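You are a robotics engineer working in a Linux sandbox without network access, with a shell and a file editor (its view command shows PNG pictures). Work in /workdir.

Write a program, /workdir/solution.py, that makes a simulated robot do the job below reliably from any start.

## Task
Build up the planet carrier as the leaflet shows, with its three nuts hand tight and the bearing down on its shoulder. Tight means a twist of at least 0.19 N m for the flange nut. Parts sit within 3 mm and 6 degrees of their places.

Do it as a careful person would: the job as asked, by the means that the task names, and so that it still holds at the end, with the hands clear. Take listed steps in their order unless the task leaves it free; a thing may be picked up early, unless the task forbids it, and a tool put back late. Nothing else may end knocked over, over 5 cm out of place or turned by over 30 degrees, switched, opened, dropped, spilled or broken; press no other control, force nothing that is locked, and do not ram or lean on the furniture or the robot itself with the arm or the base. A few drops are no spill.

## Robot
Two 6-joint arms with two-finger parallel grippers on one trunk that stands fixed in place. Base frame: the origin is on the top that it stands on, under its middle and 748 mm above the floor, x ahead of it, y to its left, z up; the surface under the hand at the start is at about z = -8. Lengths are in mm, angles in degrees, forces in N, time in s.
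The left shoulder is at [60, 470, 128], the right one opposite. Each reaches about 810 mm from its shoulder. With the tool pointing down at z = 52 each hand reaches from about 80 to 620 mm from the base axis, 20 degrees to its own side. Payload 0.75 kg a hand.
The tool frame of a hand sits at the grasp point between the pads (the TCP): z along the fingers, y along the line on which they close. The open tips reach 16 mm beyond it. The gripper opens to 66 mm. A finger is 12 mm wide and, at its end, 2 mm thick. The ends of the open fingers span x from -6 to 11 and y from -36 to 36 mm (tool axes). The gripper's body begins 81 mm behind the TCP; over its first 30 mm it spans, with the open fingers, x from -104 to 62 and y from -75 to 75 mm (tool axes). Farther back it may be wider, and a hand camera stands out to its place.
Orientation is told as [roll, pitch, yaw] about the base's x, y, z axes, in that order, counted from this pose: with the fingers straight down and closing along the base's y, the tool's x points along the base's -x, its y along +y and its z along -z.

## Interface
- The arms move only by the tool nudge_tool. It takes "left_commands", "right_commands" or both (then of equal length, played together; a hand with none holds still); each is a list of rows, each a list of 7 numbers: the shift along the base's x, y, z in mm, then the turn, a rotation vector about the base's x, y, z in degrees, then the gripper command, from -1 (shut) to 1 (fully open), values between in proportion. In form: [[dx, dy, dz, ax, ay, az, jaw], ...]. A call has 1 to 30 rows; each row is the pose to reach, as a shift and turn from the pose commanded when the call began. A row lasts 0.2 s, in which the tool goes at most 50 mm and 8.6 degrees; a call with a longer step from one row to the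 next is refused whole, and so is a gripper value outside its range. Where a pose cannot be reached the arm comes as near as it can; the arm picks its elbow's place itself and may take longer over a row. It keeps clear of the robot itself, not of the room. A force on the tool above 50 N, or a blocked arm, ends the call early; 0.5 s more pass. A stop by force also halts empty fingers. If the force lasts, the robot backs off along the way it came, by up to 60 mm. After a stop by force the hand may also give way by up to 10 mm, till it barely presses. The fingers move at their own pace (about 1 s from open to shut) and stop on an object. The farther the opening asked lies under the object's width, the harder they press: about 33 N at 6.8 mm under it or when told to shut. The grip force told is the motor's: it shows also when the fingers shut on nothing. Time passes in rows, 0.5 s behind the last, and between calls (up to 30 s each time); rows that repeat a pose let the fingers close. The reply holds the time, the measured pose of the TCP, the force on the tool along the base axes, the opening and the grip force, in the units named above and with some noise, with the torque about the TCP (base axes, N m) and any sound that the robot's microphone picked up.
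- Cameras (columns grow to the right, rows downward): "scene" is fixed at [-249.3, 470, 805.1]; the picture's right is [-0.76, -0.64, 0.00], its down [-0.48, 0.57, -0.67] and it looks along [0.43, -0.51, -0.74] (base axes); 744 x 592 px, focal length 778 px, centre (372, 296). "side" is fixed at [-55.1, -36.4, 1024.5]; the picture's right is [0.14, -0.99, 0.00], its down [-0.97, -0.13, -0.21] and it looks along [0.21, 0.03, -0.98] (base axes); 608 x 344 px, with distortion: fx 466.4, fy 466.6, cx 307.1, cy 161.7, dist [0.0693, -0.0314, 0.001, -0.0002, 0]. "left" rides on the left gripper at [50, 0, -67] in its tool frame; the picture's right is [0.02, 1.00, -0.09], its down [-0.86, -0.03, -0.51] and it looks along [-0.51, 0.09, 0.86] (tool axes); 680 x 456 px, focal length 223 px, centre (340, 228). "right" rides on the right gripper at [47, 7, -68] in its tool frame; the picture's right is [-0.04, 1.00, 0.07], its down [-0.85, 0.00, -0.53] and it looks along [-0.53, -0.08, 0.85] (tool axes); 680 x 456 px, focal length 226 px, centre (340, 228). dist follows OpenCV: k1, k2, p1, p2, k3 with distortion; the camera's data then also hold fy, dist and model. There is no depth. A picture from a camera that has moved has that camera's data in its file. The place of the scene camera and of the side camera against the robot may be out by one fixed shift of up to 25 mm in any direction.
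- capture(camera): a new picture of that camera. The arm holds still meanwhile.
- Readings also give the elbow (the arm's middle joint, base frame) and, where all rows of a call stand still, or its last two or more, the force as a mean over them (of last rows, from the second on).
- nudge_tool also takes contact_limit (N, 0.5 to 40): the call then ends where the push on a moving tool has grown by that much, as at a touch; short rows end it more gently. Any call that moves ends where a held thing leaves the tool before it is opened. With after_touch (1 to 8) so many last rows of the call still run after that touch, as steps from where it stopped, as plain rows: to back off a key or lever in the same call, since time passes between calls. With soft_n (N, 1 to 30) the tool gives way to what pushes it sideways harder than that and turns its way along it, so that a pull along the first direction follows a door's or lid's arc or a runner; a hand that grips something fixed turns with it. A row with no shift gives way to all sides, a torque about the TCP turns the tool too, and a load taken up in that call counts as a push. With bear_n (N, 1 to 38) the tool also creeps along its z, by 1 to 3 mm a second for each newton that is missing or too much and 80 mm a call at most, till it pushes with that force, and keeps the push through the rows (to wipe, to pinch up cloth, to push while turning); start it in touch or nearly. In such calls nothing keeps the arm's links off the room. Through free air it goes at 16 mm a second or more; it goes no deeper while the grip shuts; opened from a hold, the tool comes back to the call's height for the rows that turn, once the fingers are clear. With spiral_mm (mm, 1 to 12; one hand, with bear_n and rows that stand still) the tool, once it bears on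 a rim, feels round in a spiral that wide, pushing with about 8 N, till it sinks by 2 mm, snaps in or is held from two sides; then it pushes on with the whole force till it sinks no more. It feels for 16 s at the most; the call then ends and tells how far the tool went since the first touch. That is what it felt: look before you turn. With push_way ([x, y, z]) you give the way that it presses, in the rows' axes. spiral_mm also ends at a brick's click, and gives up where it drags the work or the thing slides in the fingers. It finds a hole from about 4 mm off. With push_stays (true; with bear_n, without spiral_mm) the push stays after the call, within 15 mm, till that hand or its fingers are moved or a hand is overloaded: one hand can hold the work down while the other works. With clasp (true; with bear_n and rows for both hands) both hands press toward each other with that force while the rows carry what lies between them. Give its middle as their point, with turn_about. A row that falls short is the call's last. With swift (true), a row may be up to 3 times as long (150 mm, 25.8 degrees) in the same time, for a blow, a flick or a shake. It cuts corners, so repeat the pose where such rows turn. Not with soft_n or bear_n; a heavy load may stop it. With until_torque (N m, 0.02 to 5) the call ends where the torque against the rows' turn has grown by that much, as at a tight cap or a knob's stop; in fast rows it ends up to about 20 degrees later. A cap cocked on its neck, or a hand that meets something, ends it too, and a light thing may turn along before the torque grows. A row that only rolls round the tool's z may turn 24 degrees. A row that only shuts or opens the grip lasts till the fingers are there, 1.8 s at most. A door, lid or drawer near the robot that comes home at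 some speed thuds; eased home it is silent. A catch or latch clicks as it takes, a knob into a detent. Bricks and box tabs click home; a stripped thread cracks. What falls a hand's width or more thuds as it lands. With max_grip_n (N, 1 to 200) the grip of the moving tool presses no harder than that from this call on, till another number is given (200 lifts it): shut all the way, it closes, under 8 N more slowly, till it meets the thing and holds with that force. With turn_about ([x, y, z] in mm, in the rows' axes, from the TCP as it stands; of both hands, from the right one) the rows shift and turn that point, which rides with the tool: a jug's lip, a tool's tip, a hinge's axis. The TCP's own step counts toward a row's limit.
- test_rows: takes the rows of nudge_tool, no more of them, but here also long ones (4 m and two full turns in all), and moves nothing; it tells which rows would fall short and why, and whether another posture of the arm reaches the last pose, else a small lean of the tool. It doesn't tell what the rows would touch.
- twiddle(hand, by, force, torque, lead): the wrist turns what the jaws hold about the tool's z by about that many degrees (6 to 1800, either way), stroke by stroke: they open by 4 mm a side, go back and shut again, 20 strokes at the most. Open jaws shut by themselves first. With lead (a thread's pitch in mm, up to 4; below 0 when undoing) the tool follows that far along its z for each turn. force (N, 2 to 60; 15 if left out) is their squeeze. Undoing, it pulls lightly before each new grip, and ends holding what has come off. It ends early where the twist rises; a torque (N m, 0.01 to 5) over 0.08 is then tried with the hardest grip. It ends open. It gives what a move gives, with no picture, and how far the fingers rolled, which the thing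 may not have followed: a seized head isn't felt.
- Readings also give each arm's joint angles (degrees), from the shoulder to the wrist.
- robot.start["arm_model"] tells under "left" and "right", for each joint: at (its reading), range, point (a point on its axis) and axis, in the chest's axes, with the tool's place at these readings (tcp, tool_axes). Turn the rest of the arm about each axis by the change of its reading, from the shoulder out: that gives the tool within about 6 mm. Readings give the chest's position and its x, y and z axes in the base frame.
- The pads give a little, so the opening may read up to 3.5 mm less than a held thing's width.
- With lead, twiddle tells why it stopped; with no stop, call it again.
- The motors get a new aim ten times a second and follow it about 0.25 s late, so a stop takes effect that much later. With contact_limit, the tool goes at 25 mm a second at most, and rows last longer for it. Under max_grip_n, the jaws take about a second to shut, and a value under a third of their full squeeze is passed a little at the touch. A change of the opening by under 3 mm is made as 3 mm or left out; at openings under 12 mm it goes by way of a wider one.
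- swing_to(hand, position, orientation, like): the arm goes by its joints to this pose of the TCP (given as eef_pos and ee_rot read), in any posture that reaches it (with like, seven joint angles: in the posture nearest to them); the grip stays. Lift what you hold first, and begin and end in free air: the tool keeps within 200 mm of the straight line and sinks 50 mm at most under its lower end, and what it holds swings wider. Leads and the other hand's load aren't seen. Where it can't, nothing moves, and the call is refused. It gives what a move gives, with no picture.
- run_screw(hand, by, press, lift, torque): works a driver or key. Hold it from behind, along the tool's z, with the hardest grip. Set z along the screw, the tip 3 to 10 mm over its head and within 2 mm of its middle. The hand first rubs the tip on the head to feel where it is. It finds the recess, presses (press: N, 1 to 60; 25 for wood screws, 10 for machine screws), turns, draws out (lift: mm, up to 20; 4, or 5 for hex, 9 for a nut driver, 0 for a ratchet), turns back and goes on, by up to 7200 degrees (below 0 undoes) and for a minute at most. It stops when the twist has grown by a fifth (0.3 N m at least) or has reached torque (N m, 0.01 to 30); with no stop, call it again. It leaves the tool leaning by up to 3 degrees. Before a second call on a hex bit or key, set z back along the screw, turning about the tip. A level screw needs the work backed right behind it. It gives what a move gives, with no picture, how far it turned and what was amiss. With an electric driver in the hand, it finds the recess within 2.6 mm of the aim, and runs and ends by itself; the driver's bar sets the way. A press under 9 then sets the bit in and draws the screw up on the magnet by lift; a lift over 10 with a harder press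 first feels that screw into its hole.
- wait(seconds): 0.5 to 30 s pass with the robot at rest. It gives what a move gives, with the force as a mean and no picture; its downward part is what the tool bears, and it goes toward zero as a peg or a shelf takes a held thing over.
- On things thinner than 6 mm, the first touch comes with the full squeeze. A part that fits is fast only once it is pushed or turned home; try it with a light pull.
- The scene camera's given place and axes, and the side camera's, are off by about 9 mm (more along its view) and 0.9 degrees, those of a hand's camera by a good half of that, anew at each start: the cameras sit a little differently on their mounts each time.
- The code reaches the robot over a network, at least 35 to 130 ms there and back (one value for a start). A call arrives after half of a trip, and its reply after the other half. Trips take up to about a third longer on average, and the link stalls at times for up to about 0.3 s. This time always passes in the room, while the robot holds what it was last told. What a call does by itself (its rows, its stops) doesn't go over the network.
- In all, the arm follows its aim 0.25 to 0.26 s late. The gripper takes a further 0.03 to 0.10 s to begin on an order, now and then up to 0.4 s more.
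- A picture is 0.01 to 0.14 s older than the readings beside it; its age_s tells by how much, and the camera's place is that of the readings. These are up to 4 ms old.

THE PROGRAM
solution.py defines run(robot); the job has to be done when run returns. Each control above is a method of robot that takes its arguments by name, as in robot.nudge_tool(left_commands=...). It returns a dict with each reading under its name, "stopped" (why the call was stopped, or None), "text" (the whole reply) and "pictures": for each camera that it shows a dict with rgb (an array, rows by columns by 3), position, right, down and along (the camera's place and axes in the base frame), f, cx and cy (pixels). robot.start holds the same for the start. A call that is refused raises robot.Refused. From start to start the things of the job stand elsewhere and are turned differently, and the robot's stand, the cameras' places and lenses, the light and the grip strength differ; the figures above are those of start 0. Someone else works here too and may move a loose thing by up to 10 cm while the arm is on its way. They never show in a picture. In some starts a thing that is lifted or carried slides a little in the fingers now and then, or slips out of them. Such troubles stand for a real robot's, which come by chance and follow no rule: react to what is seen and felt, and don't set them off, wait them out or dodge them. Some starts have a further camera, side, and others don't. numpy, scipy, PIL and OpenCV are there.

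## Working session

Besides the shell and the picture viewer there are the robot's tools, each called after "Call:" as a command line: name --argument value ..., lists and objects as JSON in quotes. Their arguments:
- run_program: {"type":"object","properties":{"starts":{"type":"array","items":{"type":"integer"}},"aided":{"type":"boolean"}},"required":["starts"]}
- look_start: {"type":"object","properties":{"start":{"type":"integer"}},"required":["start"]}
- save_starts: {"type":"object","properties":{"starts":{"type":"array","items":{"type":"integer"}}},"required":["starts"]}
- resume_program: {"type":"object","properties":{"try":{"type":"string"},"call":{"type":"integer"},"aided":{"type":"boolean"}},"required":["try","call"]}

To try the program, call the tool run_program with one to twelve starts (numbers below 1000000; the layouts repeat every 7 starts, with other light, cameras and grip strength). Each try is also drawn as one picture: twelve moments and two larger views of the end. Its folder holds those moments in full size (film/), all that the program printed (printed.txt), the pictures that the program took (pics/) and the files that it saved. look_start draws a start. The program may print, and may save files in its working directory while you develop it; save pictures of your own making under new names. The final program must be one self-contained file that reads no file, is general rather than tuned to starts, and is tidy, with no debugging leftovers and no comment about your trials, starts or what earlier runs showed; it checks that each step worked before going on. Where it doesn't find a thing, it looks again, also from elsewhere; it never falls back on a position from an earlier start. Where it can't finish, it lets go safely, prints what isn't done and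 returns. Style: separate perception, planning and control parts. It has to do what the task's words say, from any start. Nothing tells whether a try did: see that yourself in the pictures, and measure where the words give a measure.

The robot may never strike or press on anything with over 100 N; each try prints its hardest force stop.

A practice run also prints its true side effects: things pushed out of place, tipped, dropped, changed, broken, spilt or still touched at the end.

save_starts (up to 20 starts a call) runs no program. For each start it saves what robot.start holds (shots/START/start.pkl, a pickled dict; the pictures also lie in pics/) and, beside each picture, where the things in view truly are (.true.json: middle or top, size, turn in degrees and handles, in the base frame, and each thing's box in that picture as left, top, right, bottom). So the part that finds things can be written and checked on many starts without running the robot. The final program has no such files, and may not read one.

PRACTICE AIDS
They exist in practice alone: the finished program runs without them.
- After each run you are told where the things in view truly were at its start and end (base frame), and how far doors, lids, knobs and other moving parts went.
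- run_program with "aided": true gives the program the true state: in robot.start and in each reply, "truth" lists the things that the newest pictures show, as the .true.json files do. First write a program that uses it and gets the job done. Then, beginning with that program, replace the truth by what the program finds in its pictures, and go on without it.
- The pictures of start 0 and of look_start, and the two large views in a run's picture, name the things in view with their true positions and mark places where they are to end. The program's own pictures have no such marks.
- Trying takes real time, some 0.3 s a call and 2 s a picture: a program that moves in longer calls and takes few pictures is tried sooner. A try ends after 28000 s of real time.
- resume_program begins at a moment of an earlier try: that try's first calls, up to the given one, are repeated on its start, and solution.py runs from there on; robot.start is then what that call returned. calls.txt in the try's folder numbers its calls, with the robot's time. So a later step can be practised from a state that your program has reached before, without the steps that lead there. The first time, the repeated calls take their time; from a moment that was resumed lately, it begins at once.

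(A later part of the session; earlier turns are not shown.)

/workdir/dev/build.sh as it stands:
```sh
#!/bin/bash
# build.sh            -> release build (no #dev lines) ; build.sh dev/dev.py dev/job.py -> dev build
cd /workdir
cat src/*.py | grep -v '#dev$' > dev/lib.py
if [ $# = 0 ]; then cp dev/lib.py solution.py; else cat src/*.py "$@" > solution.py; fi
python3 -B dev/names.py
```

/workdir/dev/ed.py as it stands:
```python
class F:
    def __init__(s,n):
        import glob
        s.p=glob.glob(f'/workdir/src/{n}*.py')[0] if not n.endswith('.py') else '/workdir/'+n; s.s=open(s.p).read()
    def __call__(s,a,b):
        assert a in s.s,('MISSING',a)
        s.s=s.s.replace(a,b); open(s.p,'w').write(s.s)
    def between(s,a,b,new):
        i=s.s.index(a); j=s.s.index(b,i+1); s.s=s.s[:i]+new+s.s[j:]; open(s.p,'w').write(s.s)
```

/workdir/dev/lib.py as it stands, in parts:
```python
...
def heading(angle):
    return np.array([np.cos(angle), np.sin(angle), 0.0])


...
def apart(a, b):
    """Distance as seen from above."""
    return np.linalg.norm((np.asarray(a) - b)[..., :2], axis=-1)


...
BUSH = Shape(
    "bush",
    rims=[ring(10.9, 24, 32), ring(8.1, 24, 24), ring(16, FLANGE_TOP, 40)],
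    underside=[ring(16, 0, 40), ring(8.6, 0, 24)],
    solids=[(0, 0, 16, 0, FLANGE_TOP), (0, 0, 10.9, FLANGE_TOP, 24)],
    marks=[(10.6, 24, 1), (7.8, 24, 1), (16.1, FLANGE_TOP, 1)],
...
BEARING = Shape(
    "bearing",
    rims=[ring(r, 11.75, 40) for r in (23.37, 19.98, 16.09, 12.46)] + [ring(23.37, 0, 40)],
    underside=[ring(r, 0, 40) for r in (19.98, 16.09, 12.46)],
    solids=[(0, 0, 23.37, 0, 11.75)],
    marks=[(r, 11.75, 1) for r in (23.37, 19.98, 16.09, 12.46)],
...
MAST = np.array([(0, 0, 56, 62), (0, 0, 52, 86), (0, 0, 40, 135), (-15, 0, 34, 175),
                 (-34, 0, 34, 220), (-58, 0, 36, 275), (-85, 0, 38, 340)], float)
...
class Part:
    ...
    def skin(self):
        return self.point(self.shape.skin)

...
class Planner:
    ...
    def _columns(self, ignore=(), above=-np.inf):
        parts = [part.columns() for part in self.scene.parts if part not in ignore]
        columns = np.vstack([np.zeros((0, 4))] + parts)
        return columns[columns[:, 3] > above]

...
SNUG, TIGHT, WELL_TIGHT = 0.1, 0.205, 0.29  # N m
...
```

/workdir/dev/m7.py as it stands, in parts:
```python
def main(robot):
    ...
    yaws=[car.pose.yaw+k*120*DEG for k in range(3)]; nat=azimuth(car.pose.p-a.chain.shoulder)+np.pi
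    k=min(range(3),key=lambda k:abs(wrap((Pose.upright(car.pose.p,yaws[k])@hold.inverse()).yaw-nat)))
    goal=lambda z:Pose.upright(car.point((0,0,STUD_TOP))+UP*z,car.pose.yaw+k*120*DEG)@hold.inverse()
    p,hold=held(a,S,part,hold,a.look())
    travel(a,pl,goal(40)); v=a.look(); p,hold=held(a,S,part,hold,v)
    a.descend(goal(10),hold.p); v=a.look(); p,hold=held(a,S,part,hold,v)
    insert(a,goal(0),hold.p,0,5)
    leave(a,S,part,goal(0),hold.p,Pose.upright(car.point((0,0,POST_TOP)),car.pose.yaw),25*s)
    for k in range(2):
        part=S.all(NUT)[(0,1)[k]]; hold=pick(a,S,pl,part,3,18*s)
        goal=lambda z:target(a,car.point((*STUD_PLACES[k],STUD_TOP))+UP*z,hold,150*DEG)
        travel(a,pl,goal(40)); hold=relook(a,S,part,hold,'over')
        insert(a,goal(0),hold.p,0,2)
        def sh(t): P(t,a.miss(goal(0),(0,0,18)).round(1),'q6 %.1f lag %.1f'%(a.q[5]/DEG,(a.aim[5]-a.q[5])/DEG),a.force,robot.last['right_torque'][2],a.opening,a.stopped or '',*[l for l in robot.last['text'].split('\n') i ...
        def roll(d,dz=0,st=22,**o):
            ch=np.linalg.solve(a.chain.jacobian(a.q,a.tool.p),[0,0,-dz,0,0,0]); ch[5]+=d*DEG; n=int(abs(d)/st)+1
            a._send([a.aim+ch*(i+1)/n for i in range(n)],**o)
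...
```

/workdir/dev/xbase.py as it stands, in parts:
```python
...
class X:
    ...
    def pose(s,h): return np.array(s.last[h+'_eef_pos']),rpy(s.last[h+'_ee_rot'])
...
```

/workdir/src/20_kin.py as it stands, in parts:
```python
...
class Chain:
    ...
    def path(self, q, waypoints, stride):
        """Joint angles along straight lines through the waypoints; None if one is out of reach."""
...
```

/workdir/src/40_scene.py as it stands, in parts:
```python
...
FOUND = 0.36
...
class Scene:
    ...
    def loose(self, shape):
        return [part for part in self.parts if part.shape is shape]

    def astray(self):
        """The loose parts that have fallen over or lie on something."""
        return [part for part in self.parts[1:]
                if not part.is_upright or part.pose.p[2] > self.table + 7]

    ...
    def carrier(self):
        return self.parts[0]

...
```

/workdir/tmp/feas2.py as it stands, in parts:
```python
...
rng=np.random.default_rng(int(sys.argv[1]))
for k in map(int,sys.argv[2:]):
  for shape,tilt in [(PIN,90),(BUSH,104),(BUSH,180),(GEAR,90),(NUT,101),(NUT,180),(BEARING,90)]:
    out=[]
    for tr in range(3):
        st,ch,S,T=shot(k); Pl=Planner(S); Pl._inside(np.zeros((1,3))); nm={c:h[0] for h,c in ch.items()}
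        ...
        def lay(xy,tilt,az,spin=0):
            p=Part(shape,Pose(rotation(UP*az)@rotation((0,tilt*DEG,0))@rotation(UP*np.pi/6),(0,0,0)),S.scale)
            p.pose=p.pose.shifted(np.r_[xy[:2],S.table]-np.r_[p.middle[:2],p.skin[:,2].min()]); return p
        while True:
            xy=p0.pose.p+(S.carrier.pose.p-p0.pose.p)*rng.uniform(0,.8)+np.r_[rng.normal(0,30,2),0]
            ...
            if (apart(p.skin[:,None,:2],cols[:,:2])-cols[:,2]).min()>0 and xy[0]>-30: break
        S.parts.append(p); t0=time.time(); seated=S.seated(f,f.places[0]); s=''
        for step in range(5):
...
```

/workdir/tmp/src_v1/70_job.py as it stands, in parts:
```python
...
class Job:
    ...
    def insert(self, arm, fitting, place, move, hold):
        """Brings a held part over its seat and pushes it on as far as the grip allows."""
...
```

```bash
cd /workdir && python3 -B - <<'E'
s=open('tmp/feas2.py').read()
a=s.index("        while True:"); b=s.index("        S.parts.append(p); t0")
s=s[:a]+'''        cols=np.vstack([Pl._columns(),MAST[:2]]); way=heading(rng.uniform(0,6.3)); az=rng.uniform(-3,3)
        for r in np.arange(60,200,.5):
            xy=S.carrier.pose.p+way*r; p=lay(xy,tilt,az)
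            if (apart(p.skin[:,None,:2],cols[:,:2])-cols[:,2]).min()>0: break
'''+s[b:]
s=s.replace("range(3):","range(2):").replace("(BUSH,180),","").replace(",(BEARING,90)","")
open('tmp/feas3.py','w').write(s)
E
(timeout 560 python3 -B tmp/feas3.py 1 5 0 & timeout 560 python3 -B tmp/feas3.py 2 3 2; wait) | cut -c1-260
```

```text
3 pin 90 l w14+14 0>0 t90; l w14+14 40>48 t2; 10s | r w14+5 39>48 t1; 5s
5 pin 90 r w16+14 21>7 t90; r w16+14 40>48 t2; 10s | l w44+14 15>0 t90; l w16+14 32>48 t170; 11s
3 bush 104 r w29+5 24>40 t40; 5s | l w29+5 24>40 t40; 5s
5 bush 104 l w33+14 24>48 t40; 6s | r w22+14 32>40 t32; 5s
3 gear 90 l w46+14 40>40 t10; 5s | r w46+14 32>40 t18; 5s
3 nut 101 STUCK[136.  10.] az58 [('carrier', 72)]1s | STUCK[137.  14.] az45 [('carrier', 72)]1s
5 gear 90 r w51+14 32>40 t162; 5s | r w51+14 40>40 t169; 5s
3 nut 180 STUCK[271. -32.] az62 [('carrier', 72)]2s | l w20+14 32>40 t108 r13,22 c0; l w19+14 32>40 t29; 4s
5 nut 101 l w22+14 36>40 t29; 2s | l w23+14 16>16 t101; l w22+14 24>40 t37; 3s
5 nut 180 l w22+14 16>16 t180; l w22+14 32>40 t108; l w22+14 40>40 t21; 6s | l w22+14 32>40 t108; l w22+14 40>40 t21; 3s
2 pin 90 l w16+14 9>0 t90; l w16+14 40>48 t1; 9s | r w16+14 18>16 t90; r w16+14 32>48 t9; 10s
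0 pin 90 STUCK[ 186. -239.] az-75 [('cover', 34)]4s | r w17+14 30>56 t170; 5s
2 bush 104 l w21+14 40>40 t24; 5s | r w24+14 16>0 t90; r w21+14 40>40 t24; 9s
2 gear 90 l w50+14 32>40 t18; 4s | l w50+14 24>40 t26; 5s
0 bush 104 r w25+14 16>0 t90; r w23+14 40>40 t24; 9s | r w25+14 16>0 t90; r w23+14 40>40 t24; 10s
2 nut 101 r w23+13 15>16 t101; r w21+14 32>40 t29; 3s | r w13+14 19>0 t90; r w21+14 40>40 t21; 3s
2 nut 180 r w21+14 7>7 t180; r w21+14 32>40 t108; r w21+14 32>40 t29; 6s | STUCK[269. -64.] az-21 [('carrier', 77)]2s
0 gear 90 l w23+13 0>0 t90; l w53+12 40>40 t169; 9s | r w23+13 16>0 t90; r w53+12 40>40 t10; 9s
0 nut 101 r w24+14 7>7 t101; r w23+14 40>40 t21; 4s | r w13+14 26>0 t90; r w23+14 40>40 t21; 4s
0 nut 180 STUCK[263. -20.] az9 [('carrier', 82)]2s | STUCK[103. -20.] az-150 [('carrier', 82)]2s
```

```bash
cd /workdir && python3 -B - <<'E'
import sys; sys.path.insert(0,'dev')
from ed import F
f=F('40')
f('''    def missing(self):''','''    def neighbours(self, parts):
        return [other for other in self.parts[1:] if other not in parts
                and any(apart(other.middle, part.middle) < other.radius + 45 for part in parts)]

    def missing(self):''')
f=F('70')
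f('''        """The move to make, with parts that have gone astray first, and whether it mounts one."""
        for parts in (self.scene.astray(), self.scene.loose(self.shape)):
''','''        """The move to make, and whether it mounts a part.

        Parts that have gone astray come first; if the wanted ones are hemmed in, room is made.
        """
        wanted = self.scene.loose(self.shape)
        for parts in (self.scene.astray(), wanted, self.scene.neighbours(wanted)):
''')
E
dev/build.sh dev/dev.py dev/job.py
```

```text
(no output)
```

Call:
run_program --starts '[16,17,27,28,29,32,33,19]' --aided true

```text
start 16: the program ran to its end; ended at 3421 s after 2859 calls; force stops 0; side effects: none; picture: runs/023_start16/film.png
truly, at the start (base frame, mm): planet pin middle [41.0, 150.0, 15.0], turned -67.0 degrees; flanged bush middle [128.0, 170.0, 5.0], turned -100.0 degrees; planet gear middle [232.0, 158.0, 4.0], turned -69.0 degrees; planet pin middle [62.0, 198.0, 15.0], turned -106.0 degrees; flanged bush middle [113.0, 236.0, 5.0], turned -108.0 degrees; planet gear middle [170.0, 266.0, 4.0], turned -87.0 degrees; planet pin middle [2.0, 231.0, 15.0], turned -112.0 degrees; flanged bush middle [92.0, 291.0, 5.0], turned -117.0 degrees; planet gear middle [250.0, 384.0, 4.0], turned -37.0 degrees; carrier cover middle [205.0, -234.0, 13.0], turned -73.0 degrees; blue-sealed bearing middle [271.0, -346.0, -1.0], turned -78.0 degrees; flange nut middle [8.0, -83.0, -1.0], turned -34.0 degrees; flange nut middle [24.0, -221.0, -1.0], turned -81.0 degrees; flange nut middle [76.0, -305.0, -1.0], turned -127.0 degrees; planet carrier middle [218.0, -6.0, 24.0], turned -99.0 degrees; leaflet middle [417.0, 145.0, 117.0], turned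 -72.0 degrees
truly, at the end (base frame, mm): planet pin middle [232.0, 239.0, 17.0], turned 10.0 degrees; flanged bush middle [304.0, 235.0, 19.0], turned -70.0 degrees; planet gear middle [304.0, 235.0, 21.0], turned -48.0 degrees; planet pin middle [304.0, 235.0, 17.0], turned -55.0 degrees; flanged bush middle [232.0, 239.0, 19.0], turned -12.0 degrees; planet gear middle [233.0, 239.0, 21.0], turned -8.0 degrees; planet pin middle [265.0, 176.0, 17.0], turned -34.0 degrees; flanged bush middle [264.0, 175.0, 19.0], turned -71.0 degrees; planet gear middle [264.0, 176.0, 21.0], turned 37.0 degrees; carrier cover middle [268.0, 217.0, 53.0], turned 57.0 degrees; blue-sealed bearing middle [267.0, 217.0, 61.0], turned -59.0 degrees; flange nut middle [220.0, 193.0, 46.0], turned -31.0 degrees; flange nut middle [270.0, 269.0, 46.0], turned -92.0 degrees; flange nut middle [311.0, 188.0, 46.0], turned 26.0 degrees; planet carrier middle [267.0, 217.0, 24.0], turned -64.0 degrees; leaflet middle [444.0, 153.0, 117.0], turned -77.0 degrees
130 the arm stopped in row 2 (left hand): the held thing left the tool; th
393 the arm stopped in row 5 (left hand): the held thing left the tool; th
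tamp gear 4.1
tamp gear 7.2
741 retry cover
761 retry cover
792 retry cover
821 retry cover
851 retry cover
852 the cover does not go on
962 retry cover
988 retry cover
1014 retry cover
1042 retry cover
1066 retry cover
1067 the cover does not go on
1120 help cover 0
1223 retry cover
1251 retry cover
1275 retry cover
1302 retry cover
1327 retry cover
1328 the cover does not go on
1432 retry cover
1462 retry cover
1486 retry cover
1512 retry cover
1541 retry cover
1542 the cover does not go on
1642 retry cover
1665 retry cover
1696 retry cover
1722 retry cover
1748 retry cover
1749 the cover does not go on
1828 retry cover
1859 retry cover
1889 retry cover
1912 retry cover
1936 retry cover
1937 the cover does not go on
2037 help nut 0
twist 0.37
2210 help nut 0
2262 the fingers met something beside the nut
2281 help nut 0
twist 0.29
2462 help nut 0
twist 0.33
2722 help bearing 0
tamp bearing 12.5
The carrier is built up.

start 17: the program ran to its end; ended at 1488 s after 1194 calls; force stops 0; side effects: none; picture: runs/023_start17/film.png
truly, at the start (base frame, mm): planet pin middle [206.0, 202.0, 16.0], turned -106.0 degrees; flanged bush middle [77.0, 130.0, 7.0], turned -111.0 degrees; planet gear middle [242.0, 130.0, 6.0], turned -89.0 degrees; planet pin middle [38.0, 158.0, 16.0], turned -100.0 degrees; flanged bush middle [118.0, 213.0, 7.0], turned -64.0 degrees; planet gear middle [277.0, 230.0, 6.0], turned -96.0 degrees; planet pin middle [87.0, 299.0, 16.0], turned -85.0 degrees; flanged bush middle [315.0, 282.0, 7.0], turned -97.0 degrees; planet gear middle [236.0, 326.0, 6.0], turned -74.0 degrees; carrier cover middle [188.0, -174.0, 14.0], turned -88.0 degrees; blue-sealed bearing middle [209.0, -387.0, 1.0], turned -74.0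 degrees; flange nut middle [53.0, -119.0, 2.0], turned -112.0 degrees; flange nut middle [-4.0, -199.0, 2.0], turned -67.0 degrees; flange nut middle [55.0, -308.0, 2.0], turned -83.0 degrees; leaflet middle [462.0, -23.0, 136.0], turned -80.0 degrees; planet carrier middle [201.0, -19.0, 24.0], turned -67.0 degrees
truly, at the end (base frame, mm): planet pin middle [246.0, -20.0, 18.0], turned -135.0 degrees; flanged bush middle [246.0, -20.0, 20.0], turned -137.0 degrees; planet gear middle [246.0, -20.0, 22.0], turned -121.0 degrees; planet pin middle [187.0, 9.0, 18.0], turned -166.0 degrees; flanged bush middle [187.0, 9.0, 20.0], turned -109.0 degrees; planet gear middle [187.0, 9.0, 22.0], turned -170.0 degrees; planet pin middle [192.0, -57.0, 18.0], turned -61.0 degrees; flanged bush middle [192.0, -57.0, 20.0], turned 37.0 degrees; planet gear middle [192.0, -57.0, 22.0], turned -20.0 degrees; carrier cover middle [209.0, -22.0, 51.0], turned -86.0 degrees; blue-sealed bearing middle [209.0, -22.0, 59.0], turned -19.0 degrees; flange nut middle [229.0, 21.0, 45.0], turned 145.0 degrees; flange nut middle [160.0, -26.0, 45.0], turned 83.0 degrees; flange nut middle [236.0, -63.0, 45.0], turned -156.0 degrees; planet carrier middle [208.0, -23.0, 24.0], turned -86.0 degrees; leaflet middle [462.0, -23.0, 136.0], turned -80.0 degrees
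tamp gear 15.0
tamp gear 14.9
569 the gear is gone
tamp gear 10.5
twist 0.32
twist 0.3
twist 0.29
tamp bearing 9.1
The carrier is built up.

start 27: the program ran to its end; ended at 1373 s after 1118 calls; force stops 0; side effects: none; picture: runs/023_start27/film.png
truly, at the start (base frame, mm): planet pin middle [72.0, 182.0, 16.0], turned -97.0 degrees; flanged bush middle [188.0, 120.0, 6.0], turned -78.0 degrees; planet gear middle [270.0, 146.0, 5.0], turned -85.0 degrees; planet pin middle [18.0, 145.0, 16.0], turned -72.0 degrees; flanged bush middle [126.0, 262.0, 6.0], turned -107.0 degrees; planet gear middle [270.0, 254.0, 5.0], turned -109.0 degrees; planet pin middle [93.0, 219.0, 16.0], turned -135.0 degrees; flanged bush middle [112.0, 324.0, 6.0], turned -75.0 degrees; planet gear middle [319.0, 343.0, 5.0], turned -48.0 degrees; carrier cover middle [248.0, -206.0, 14.0], turned -89.0 degrees; blue-sealed bearing middle [191.0, -341.0, 0.0], turned -95.0 degrees; flange nut middle [73.0, -130.0, 1.0], turned -95.0 degrees; flange nut middle [23.0, -129.0, 1.0], turned -123.0 degrees; flange nut middle [23.0, -180.0, 1.0], turned -128.0 degrees; leaflet middle [453.0, 61.0, 135.0], turned -93.0 degrees; planet carrier middle [175.0, -30.0, 24.0], turned -74.0 degrees
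truly, at the end (base frame, mm): planet pin middle [214.0, -17.0, 18.0], turned -81.0 degrees; flanged bush middle [214.0, -17.0, 20.0], turned -87.0 degrees; planet gear middle [214.0, -17.0, 22.0], turned -93.0 degrees; planet pin middle [166.0, -68.0, 18.0], turned -75.0 degrees; flanged bush middle [146.0, -1.0, 20.0], turned -140.0 degrees; planet gear middle [146.0, -1.0, 22.0], turned -43.0 degrees; planet pin middle [146.0, -2.0, 18.0], turned -156.0 degrees; flanged bush middle [166.0, -68.0, 20.0], turned -38.0 degrees; planet gear middle [166.0, -68.0, 22.0], turned 99.0 degrees; carrier cover middle [176.0, -29.0, 53.0], turned -73.0 degrees; blue-sealed bearing middle [176.0, -29.0, 61.0], turned -58.0 degrees; flange nut middle [187.0, 21.0, 46.0], turned -87.0 degrees; flange nut middle [126.0, -44.0, 46.0], turned -144.0 degrees; flange nut middle [213.0, -64.0, 46.0], turned -143.0 degrees; planet carrier middle [175.0, -29.0, 24.0], turned -73.0 degrees; leaflet middle [453.0, 61.0, 135.0], turned -93.0 degrees
tamp gear 14.5
tamp gear 14.2
tamp gear 17.0
twist 0.3
twist 0.34
twist 0.31
tamp bearing 0.5
The carrier is built up.

start 28: the program ran to its end; ended at 1494 s after 1173 calls; force stops 0; side effects: none; picture: runs/023_start28/film.png
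truly, at the start (base frame, mm): planet pin middle [13.0, 131.0, 15.0], turned -48.0 degrees; flanged bush middle [65.0, 132.0, 6.0], turned -73.0 degrees; planet gear middle [268.0, 180.0, 4.0], turned -90.0 degrees; planet pin middle [25.0, 200.0, 15.0], turned -117.0 degrees; flanged bush middle [164.0, 147.0, 6.0], turned -113.0 degrees; planet gear middle [240.0, 276.0, 4.0], turned -117.0 degrees; planet pin middle [83.0, 243.0, 15.0], turned -98.0 degrees; flanged bush middle [142.0, 235.0, 6.0], turned -108.0 degrees; planet gear middle [272.0, 342.0, 4.0], turned -28.0 degrees; carrier cover middle [206.0, -212.0, 13.0], turned -66.0 degrees; blue-sealed bearing middle [185.0, -370.0, -1.0], turned -119.0 degrees; flange nut middle [17.0, -185.0, -1.0], turned -105.0 degrees; flange nut middle [71.0, -242.0, -1.0], turned -97.0 degrees; flange nut middle [68.0, -292.0, -1.0], turned -85.0 degrees; leaflet middle [485.0, 49.0, 129.0], turned -82.0 degrees; planet carrier middle [183.0, -40.0, 25.0], turned -130.0 degrees
truly, at the end (base frame, mm): planet pin middle [139.0, -53.0, 18.0], turned 41.0 degrees; flanged bush middle [190.0, 3.0, 21.0], turned -64.0 degrees; planet gear middle [214.0, -69.0, 22.0], turned -116.0 degrees; planet pin middle [214.0, -69.0, 18.0], turned -87.0 degrees; flanged bush middle [214.0, -70.0, 21.0], turned -135.0 degrees; planet gear middle [190.0, 4.0, 22.0], turned -93.0 degrees; planet pin middle [190.0, 3.0, 18.0], turned -77.0 degrees; flanged bush middle [139.0, -53.0, 21.0], turned -127.0 degrees; planet gear middle [139.0, -53.0, 22.0], turned -14.0 degrees; carrier cover middle [181.0, -39.0, 56.0], turned -12.0 degrees; blue-sealed bearing middle [181.0, -39.0, 66.0], turned -81.0 degrees; flange nut middle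 [235.0, -22.0, 49.0], turned -145.0 degrees; flange nut middle [140.0, -2.0, 49.0], turned -146.0 degrees; flange nut middle [170.0, -94.0, 49.0], turned -87.0 degrees; planet carrier middle [181.0, -40.0, 25.0], turned -132.0 degrees; leaflet middle [485.0, 49.0, 129.0], turned -82.0 degrees
261 the bush is gone
tamp gear 17.4
tamp gear 15.7
tamp gear 16.6
twist 0.32
twist 0.31
twist 0.35
tamp bearing 0.0
The carrier is built up.

start 29: the program ran to its end; ended at 1700 s after 1386 calls; force stops 0; side effects: none; picture: runs/023_start29/film.png
truly, at the start (base frame, mm): planet pin middle [77.0, 27.0, 17.0], turned -42.0 degrees; flanged bush middle [149.0, 44.0, 8.0], turned -101.0 degrees; planet gear middle [273.0, 51.0, 7.0], turned -43.0 degrees; planet pin middle [197.0, 217.0, 17.0], turned -94.0 degrees; flanged bush middle [104.0, 110.0, 8.0], turned -68.0 degrees; planet gear middle [281.0, 183.0, 7.0], turned -81.0 degrees; planet pin middle [39.0, 90.0, 17.0], turned -62.0 degrees; flanged bush middle [7.0, 217.0, 8.0], turned -81.0 degrees; planet gear middle [178.0, 269.0, 7.0], turned -17.0 degrees; carrier cover middle [295.0, -251.0, 15.0], turned -59.0 degrees; blue-sealed bearing middle [216.0, -459.0, 2.0], turned -51.0 degrees; flange nut middle [54.0, -96.0, 2.0], turned -101.0 degrees; flange nut middle [33.0, -261.0, 2.0], turned -54.0 degrees; flange nut middle [120.0, -237.0, 2.0], turned -95.0 degrees; leaflet middle [522.0, -101.0, 127.0], turned -92.0 degrees; planet carrier middle [230.0, -57.0, 25.0], turned -105.0 degrees
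truly, at the end (base frame, mm): planet pin middle [200.0, -96.0, 18.0], turned -50.0 degrees; flanged bush middle [267.0, -99.0, 21.0], turned -131.0 degrees; planet gear middle [267.0, -99.0, 23.0], turned -152.0 degrees; planet pin middle [267.0, -98.0, 18.0], turned 13.0 degrees; flanged bush middle [235.0, -39.0, 21.0], turned -20.0 degrees; planet gear middle [235.0, -39.0, 23.0], turned -31.0 degrees; planet pin middle [235.0, -39.0, 18.0], turned -179.0 degrees; flanged bush middle [200.0, -96.0, 21.0], turned 138.0 degrees; planet gear middle [199.0, -96.0, 23.0], turned -178.0 degrees; carrier cover middle [234.0, -77.0, 53.0], turned -2.0 degrees; blue-sealed bearing middle [234.0, -78.0, 61.0], turned 10.0 degrees; flange nut middle [232.0, -127.0, 46.0], turned -139.0 degrees; flange nut middle [192.0, -52.0, 46.0], turned 149.0 degrees; flange nut middle [277.0, -55.0, 46.0], turned 41.0 degrees; planet carrier middle [234.0, -78.0, 25.0], turned -122.0 degrees; leaflet middle [522.0, -101.0, 127.0], turned -92.0 degrees
135 help pin 0
233 help pin 0
521 the carrier has moved
tamp gear 11.3
tamp gear 15.2
tamp gear 7.2
932 retry nut
twist 0.32
twist 0.3
1150 help nut 0
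twist 0.33
tamp bearing 0.1
The carrier is built up.

start 32: the program ran to its end; ended at 1880 s after 1304 calls; force stops 0; side effects: none; picture: runs/023_start32/film.png
truly, at the start (base frame, mm): planet pin middle [59.0, 129.0, 11.0], turned -76.0 degrees; flanged bush middle [20.0, 106.0, 3.0], turned -58.0 degrees; planet gear middle [215.0, 135.0, 1.0], turned -67.0 degrees; planet pin middle [66.0, 188.0, 11.0], turned -100.0 degrees; flanged bush middle [166.0, 206.0, 3.0], turned -52.0 degrees; planet gear middle [272.0, 273.0, 1.0], turned -101.0 degrees; planet pin middle [73.0, 260.0, 11.0], turned -92.0 degrees; flanged bush middle [108.0, 300.0, 3.0], turned -80.0 degrees; planet gear middle [180.0, 371.0, 1.0], turned -130.0 degrees; carrier cover middle [207.0, -210.0, 9.0], turned -81.0 degrees; blue-sealed bearing middle [316.0, -318.0, -3.0], turned -51.0 degrees; flange nut middle [132.0, -88.0, -3.0], turned -97.0 degrees; flange nut middle [21.0, -229.0, -3.0], turned -48.0 degrees; flange nut middle [56.0, -206.0, -3.0], turned -44.0 degrees; leaflet middle [457.0, 44.0, 132.0], turned -98.0 degrees; planet carrier middle [223.0, -6.0, 20.0], turned -132.0 degrees
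truly, at the end (base frame, mm): planet pin middle [387.0, -12.0, 13.0], turned 38.0 degrees; flanged bush middle [319.0, -8.0, 16.0], turned 111.0 degrees; planet gear middle [387.0, -11.0, 18.0], turned 75.0 degrees; planet pin middle [356.0, 49.0, 13.0], turned -47.0 degrees; flanged bush middle [387.0, -12.0, 16.0], turned 103.0 degrees; planet gear middle [356.0, 49.0, 18.0], turned -40.0 degrees; planet pin middle [319.0, -8.0, 13.0], turned -84.0 degrees; flanged bush middle [356.0, 49.0, 16.0], turned -45.0 degrees; planet gear middle [319.0, -8.0, 18.0], turned -158.0 degrees; carrier cover middle [354.0, 10.0, 48.0], turned -123.0 degrees; blue-sealed bearing middle [316.0, -318.0, -3.0], turned -51.0 degrees; flange nut middle [132.0, -93.0, -3.0], turned -96.0 degrees; flange nut middle [21.0, -229.0, -3.0], turned -48.0 degrees; flange nut middle [56.0, -206.0, -3.0], turned -44.0 degrees; planet carrier middle [354.0, 10.0, 20.0], turned -123.0 degrees; leaflet middle [521.0, 43.0, 132.0], turned -91.0 degrees
114 the arm stopped in row 5 (left hand): the held thing left the tool; th
136 help pin 90
184 help pin 90
252 the carrier has moved
578 help bush 0
tamp gear 15.4
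789 the arm stopped in row 9 (left hand): the held thing left the tool; th
tamp gear 12.9
946 retry gear
tamp gear 14.5
1084 the carrier has moved
1149 the carrier has moved
Stopped, because a carrier is nowhere to be seen. Not mounted: 1 x bearing, 3 x nut.

start 33: the program ran to its end; ended at 1541 s after 1195 calls; force stops 0; side effects: none; picture: runs/023_start33/film.png
truly, at the start (base frame, mm): planet pin middle [74.0, 164.0, 16.0], turned -116.0 degrees; flanged bush middle [226.0, 139.0, 6.0], turned -114.0 degrees; planet gear middle [300.0, 132.0, 5.0], turned -80.0 degrees; planet pin middle [74.0, 220.0, 16.0], turned -96.0 degrees; flanged bush middle [0.0, 213.0, 6.0], turned -68.0 degrees; planet gear middle [299.0, 252.0, 5.0], turned -86.0 degrees; planet pin middle [177.0, 230.0, 16.0], turned -98.0 degrees; flanged bush middle [74.0, 314.0, 6.0], turned -44.0 degrees; planet gear middle [178.0, 384.0, 5.0], turned -71.0 degrees; carrier cover middle [262.0, -213.0, 14.0], turned -49.0 degrees; blue-sealed bearing middle [319.0, -336.0, 0.0], turned -115.0 degrees; flange nut middle [85.0, -39.0, 0.0], turned -84.0 degrees; flange nut middle [29.0, -179.0, 0.0], turned -86.0 degrees; flange nut middle [40.0, -224.0, 0.0], turned -92.0 degrees; leaflet middle [492.0, 93.0, 126.0], turned -81.0 degrees; planet carrier middle [213.0, 14.0, 25.0], turned -95.0 degrees
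truly, at the end (base frame, mm): planet pin middle [194.0, 52.0, 18.0], turned -140.0 degrees; flanged bush middle [256.0, 12.0, 21.0], turned -119.0 degrees; planet gear middle [256.0, 12.0, 23.0], turned -71.0 degrees; planet pin middle [191.0, -22.0, 18.0], turned -59.0 degrees; flanged bush middle [194.0, 52.0, 21.0], turned -90.0 degrees; planet gear middle [194.0, 52.0, 23.0], turned -1.0 degrees; planet pin middle [256.0, 12.0, 18.0], turned -100.0 degrees; flanged bush middle [190.0, -22.0, 21.0], turned -7.0 degrees; planet gear middle [190.0, -22.0, 23.0], turned -73.0 degrees; carrier cover middle [214.0, 14.0, 55.0], turned 27.0 degrees; blue-sealed bearing middle [214.0, 14.0, 64.0], turned 154.0 degrees; flange nut middle [243.0, 59.0, 48.0], turned -13.0 degrees; flange nut middle [160.0, 17.0, 48.0], turned -71.0 degrees; flange nut middle [238.0, -34.0, 48.0], turned -131.0 degrees; planet carrier middle [214.0, 14.0, 25.0], turned -93.0 degrees; leaflet middle [492.0, 93.0, 126.0], turned -81.0 degrees
tamp gear 11.5
667 help nut 0
twist 0.38
twist 0.31
1011 retry nut
twist 0.32
tamp bearing 0.5
The carrier is built up.

start 19: the program ran to its end; ended at 1749 s after 1308 calls; force stops 0; side effects: none; picture: runs/023_start19/film.png
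truly, at the start (base frame, mm): planet pin middle [74.0, 164.0, 16.0], turned -116.0 degrees; flanged bush middle [226.0, 139.0, 6.0], turned -114.0 degrees; planet gear middle [300.0, 132.0, 5.0], turned -80.0 degrees; planet pin middle [74.0, 220.0, 16.0], turned -96.0 degrees; flanged bush middle [0.0, 213.0, 6.0], turned -68.0 degrees; planet gear middle [299.0, 252.0, 5.0], turned -86.0 degrees; planet pin middle [177.0, 230.0, 16.0], turned -98.0 degrees; flanged bush middle [74.0, 314.0, 6.0], turned -44.0 degrees; planet gear middle [178.0, 384.0, 5.0], turned -71.0 degrees; carrier cover middle [262.0, -213.0, 14.0], turned -49.0 degrees; blue-sealed bearing middle [319.0, -336.0, 0.0], turned -115.0 degrees; flange nut middle [85.0, -39.0, 0.0], turned -84.0 degrees; flange nut middle [29.0, -179.0, 0.0], turned -86.0 degrees; flange nut middle [40.0, -224.0, 0.0], turned -92.0 degrees; planet carrier middle [213.0, 14.0, 25.0], turned -95.0 degrees; leaflet middle [492.0, 93.0, 126.0], turned -81.0 degrees
truly, at the end (base frame, mm): planet pin middle [213.0, 42.0, 18.0], turned -156.0 degrees; flanged bush middle [240.0, -27.0, 21.0], turned -162.0 degrees; planet gear middle [240.0, -27.0, 23.0], turned -106.0 degrees; planet pin middle [167.0, -17.0, 18.0], turned -97.0 degrees; flanged bush middle [213.0, 41.0, 21.0], turned -126.0 degrees; planet gear middle [213.0, 42.0, 23.0], turned -37.0 degrees; planet pin middle [240.0, -27.0, 18.0], turned -145.0 degrees; flanged bush middle [167.0, -17.0, 21.0], turned -52.0 degrees; planet gear middle [167.0, -17.0, 23.0], turned -107.0 degrees; carrier cover middle [206.0, -1.0, 55.0], turned -128.0 degrees; blue-sealed bearing middle [206.0, -1.0, 64.0], turned 154.0 degrees; flange nut middle [199.0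, -54.0, 48.0], turned -43.0 degrees; flange nut middle [257.0, 20.0, 48.0], turned -45.0 degrees; flange nut middle [164.0, 33.0, 48.0], turned -166.0 degrees; planet carrier middle [206.0, -1.0, 25.0], turned -128.0 degrees; leaflet middle [492.0, 93.0, 126.0], turned -81.0 degrees
tamp gear 17.3
tamp gear 18.7
tamp gear 16.3
677 the cover is gone
751 help nut 0
twist 0.3
twist 0.31
1048 help nut 0
twist 0.31
tamp bearing 0.3
The carrier is built up.
```

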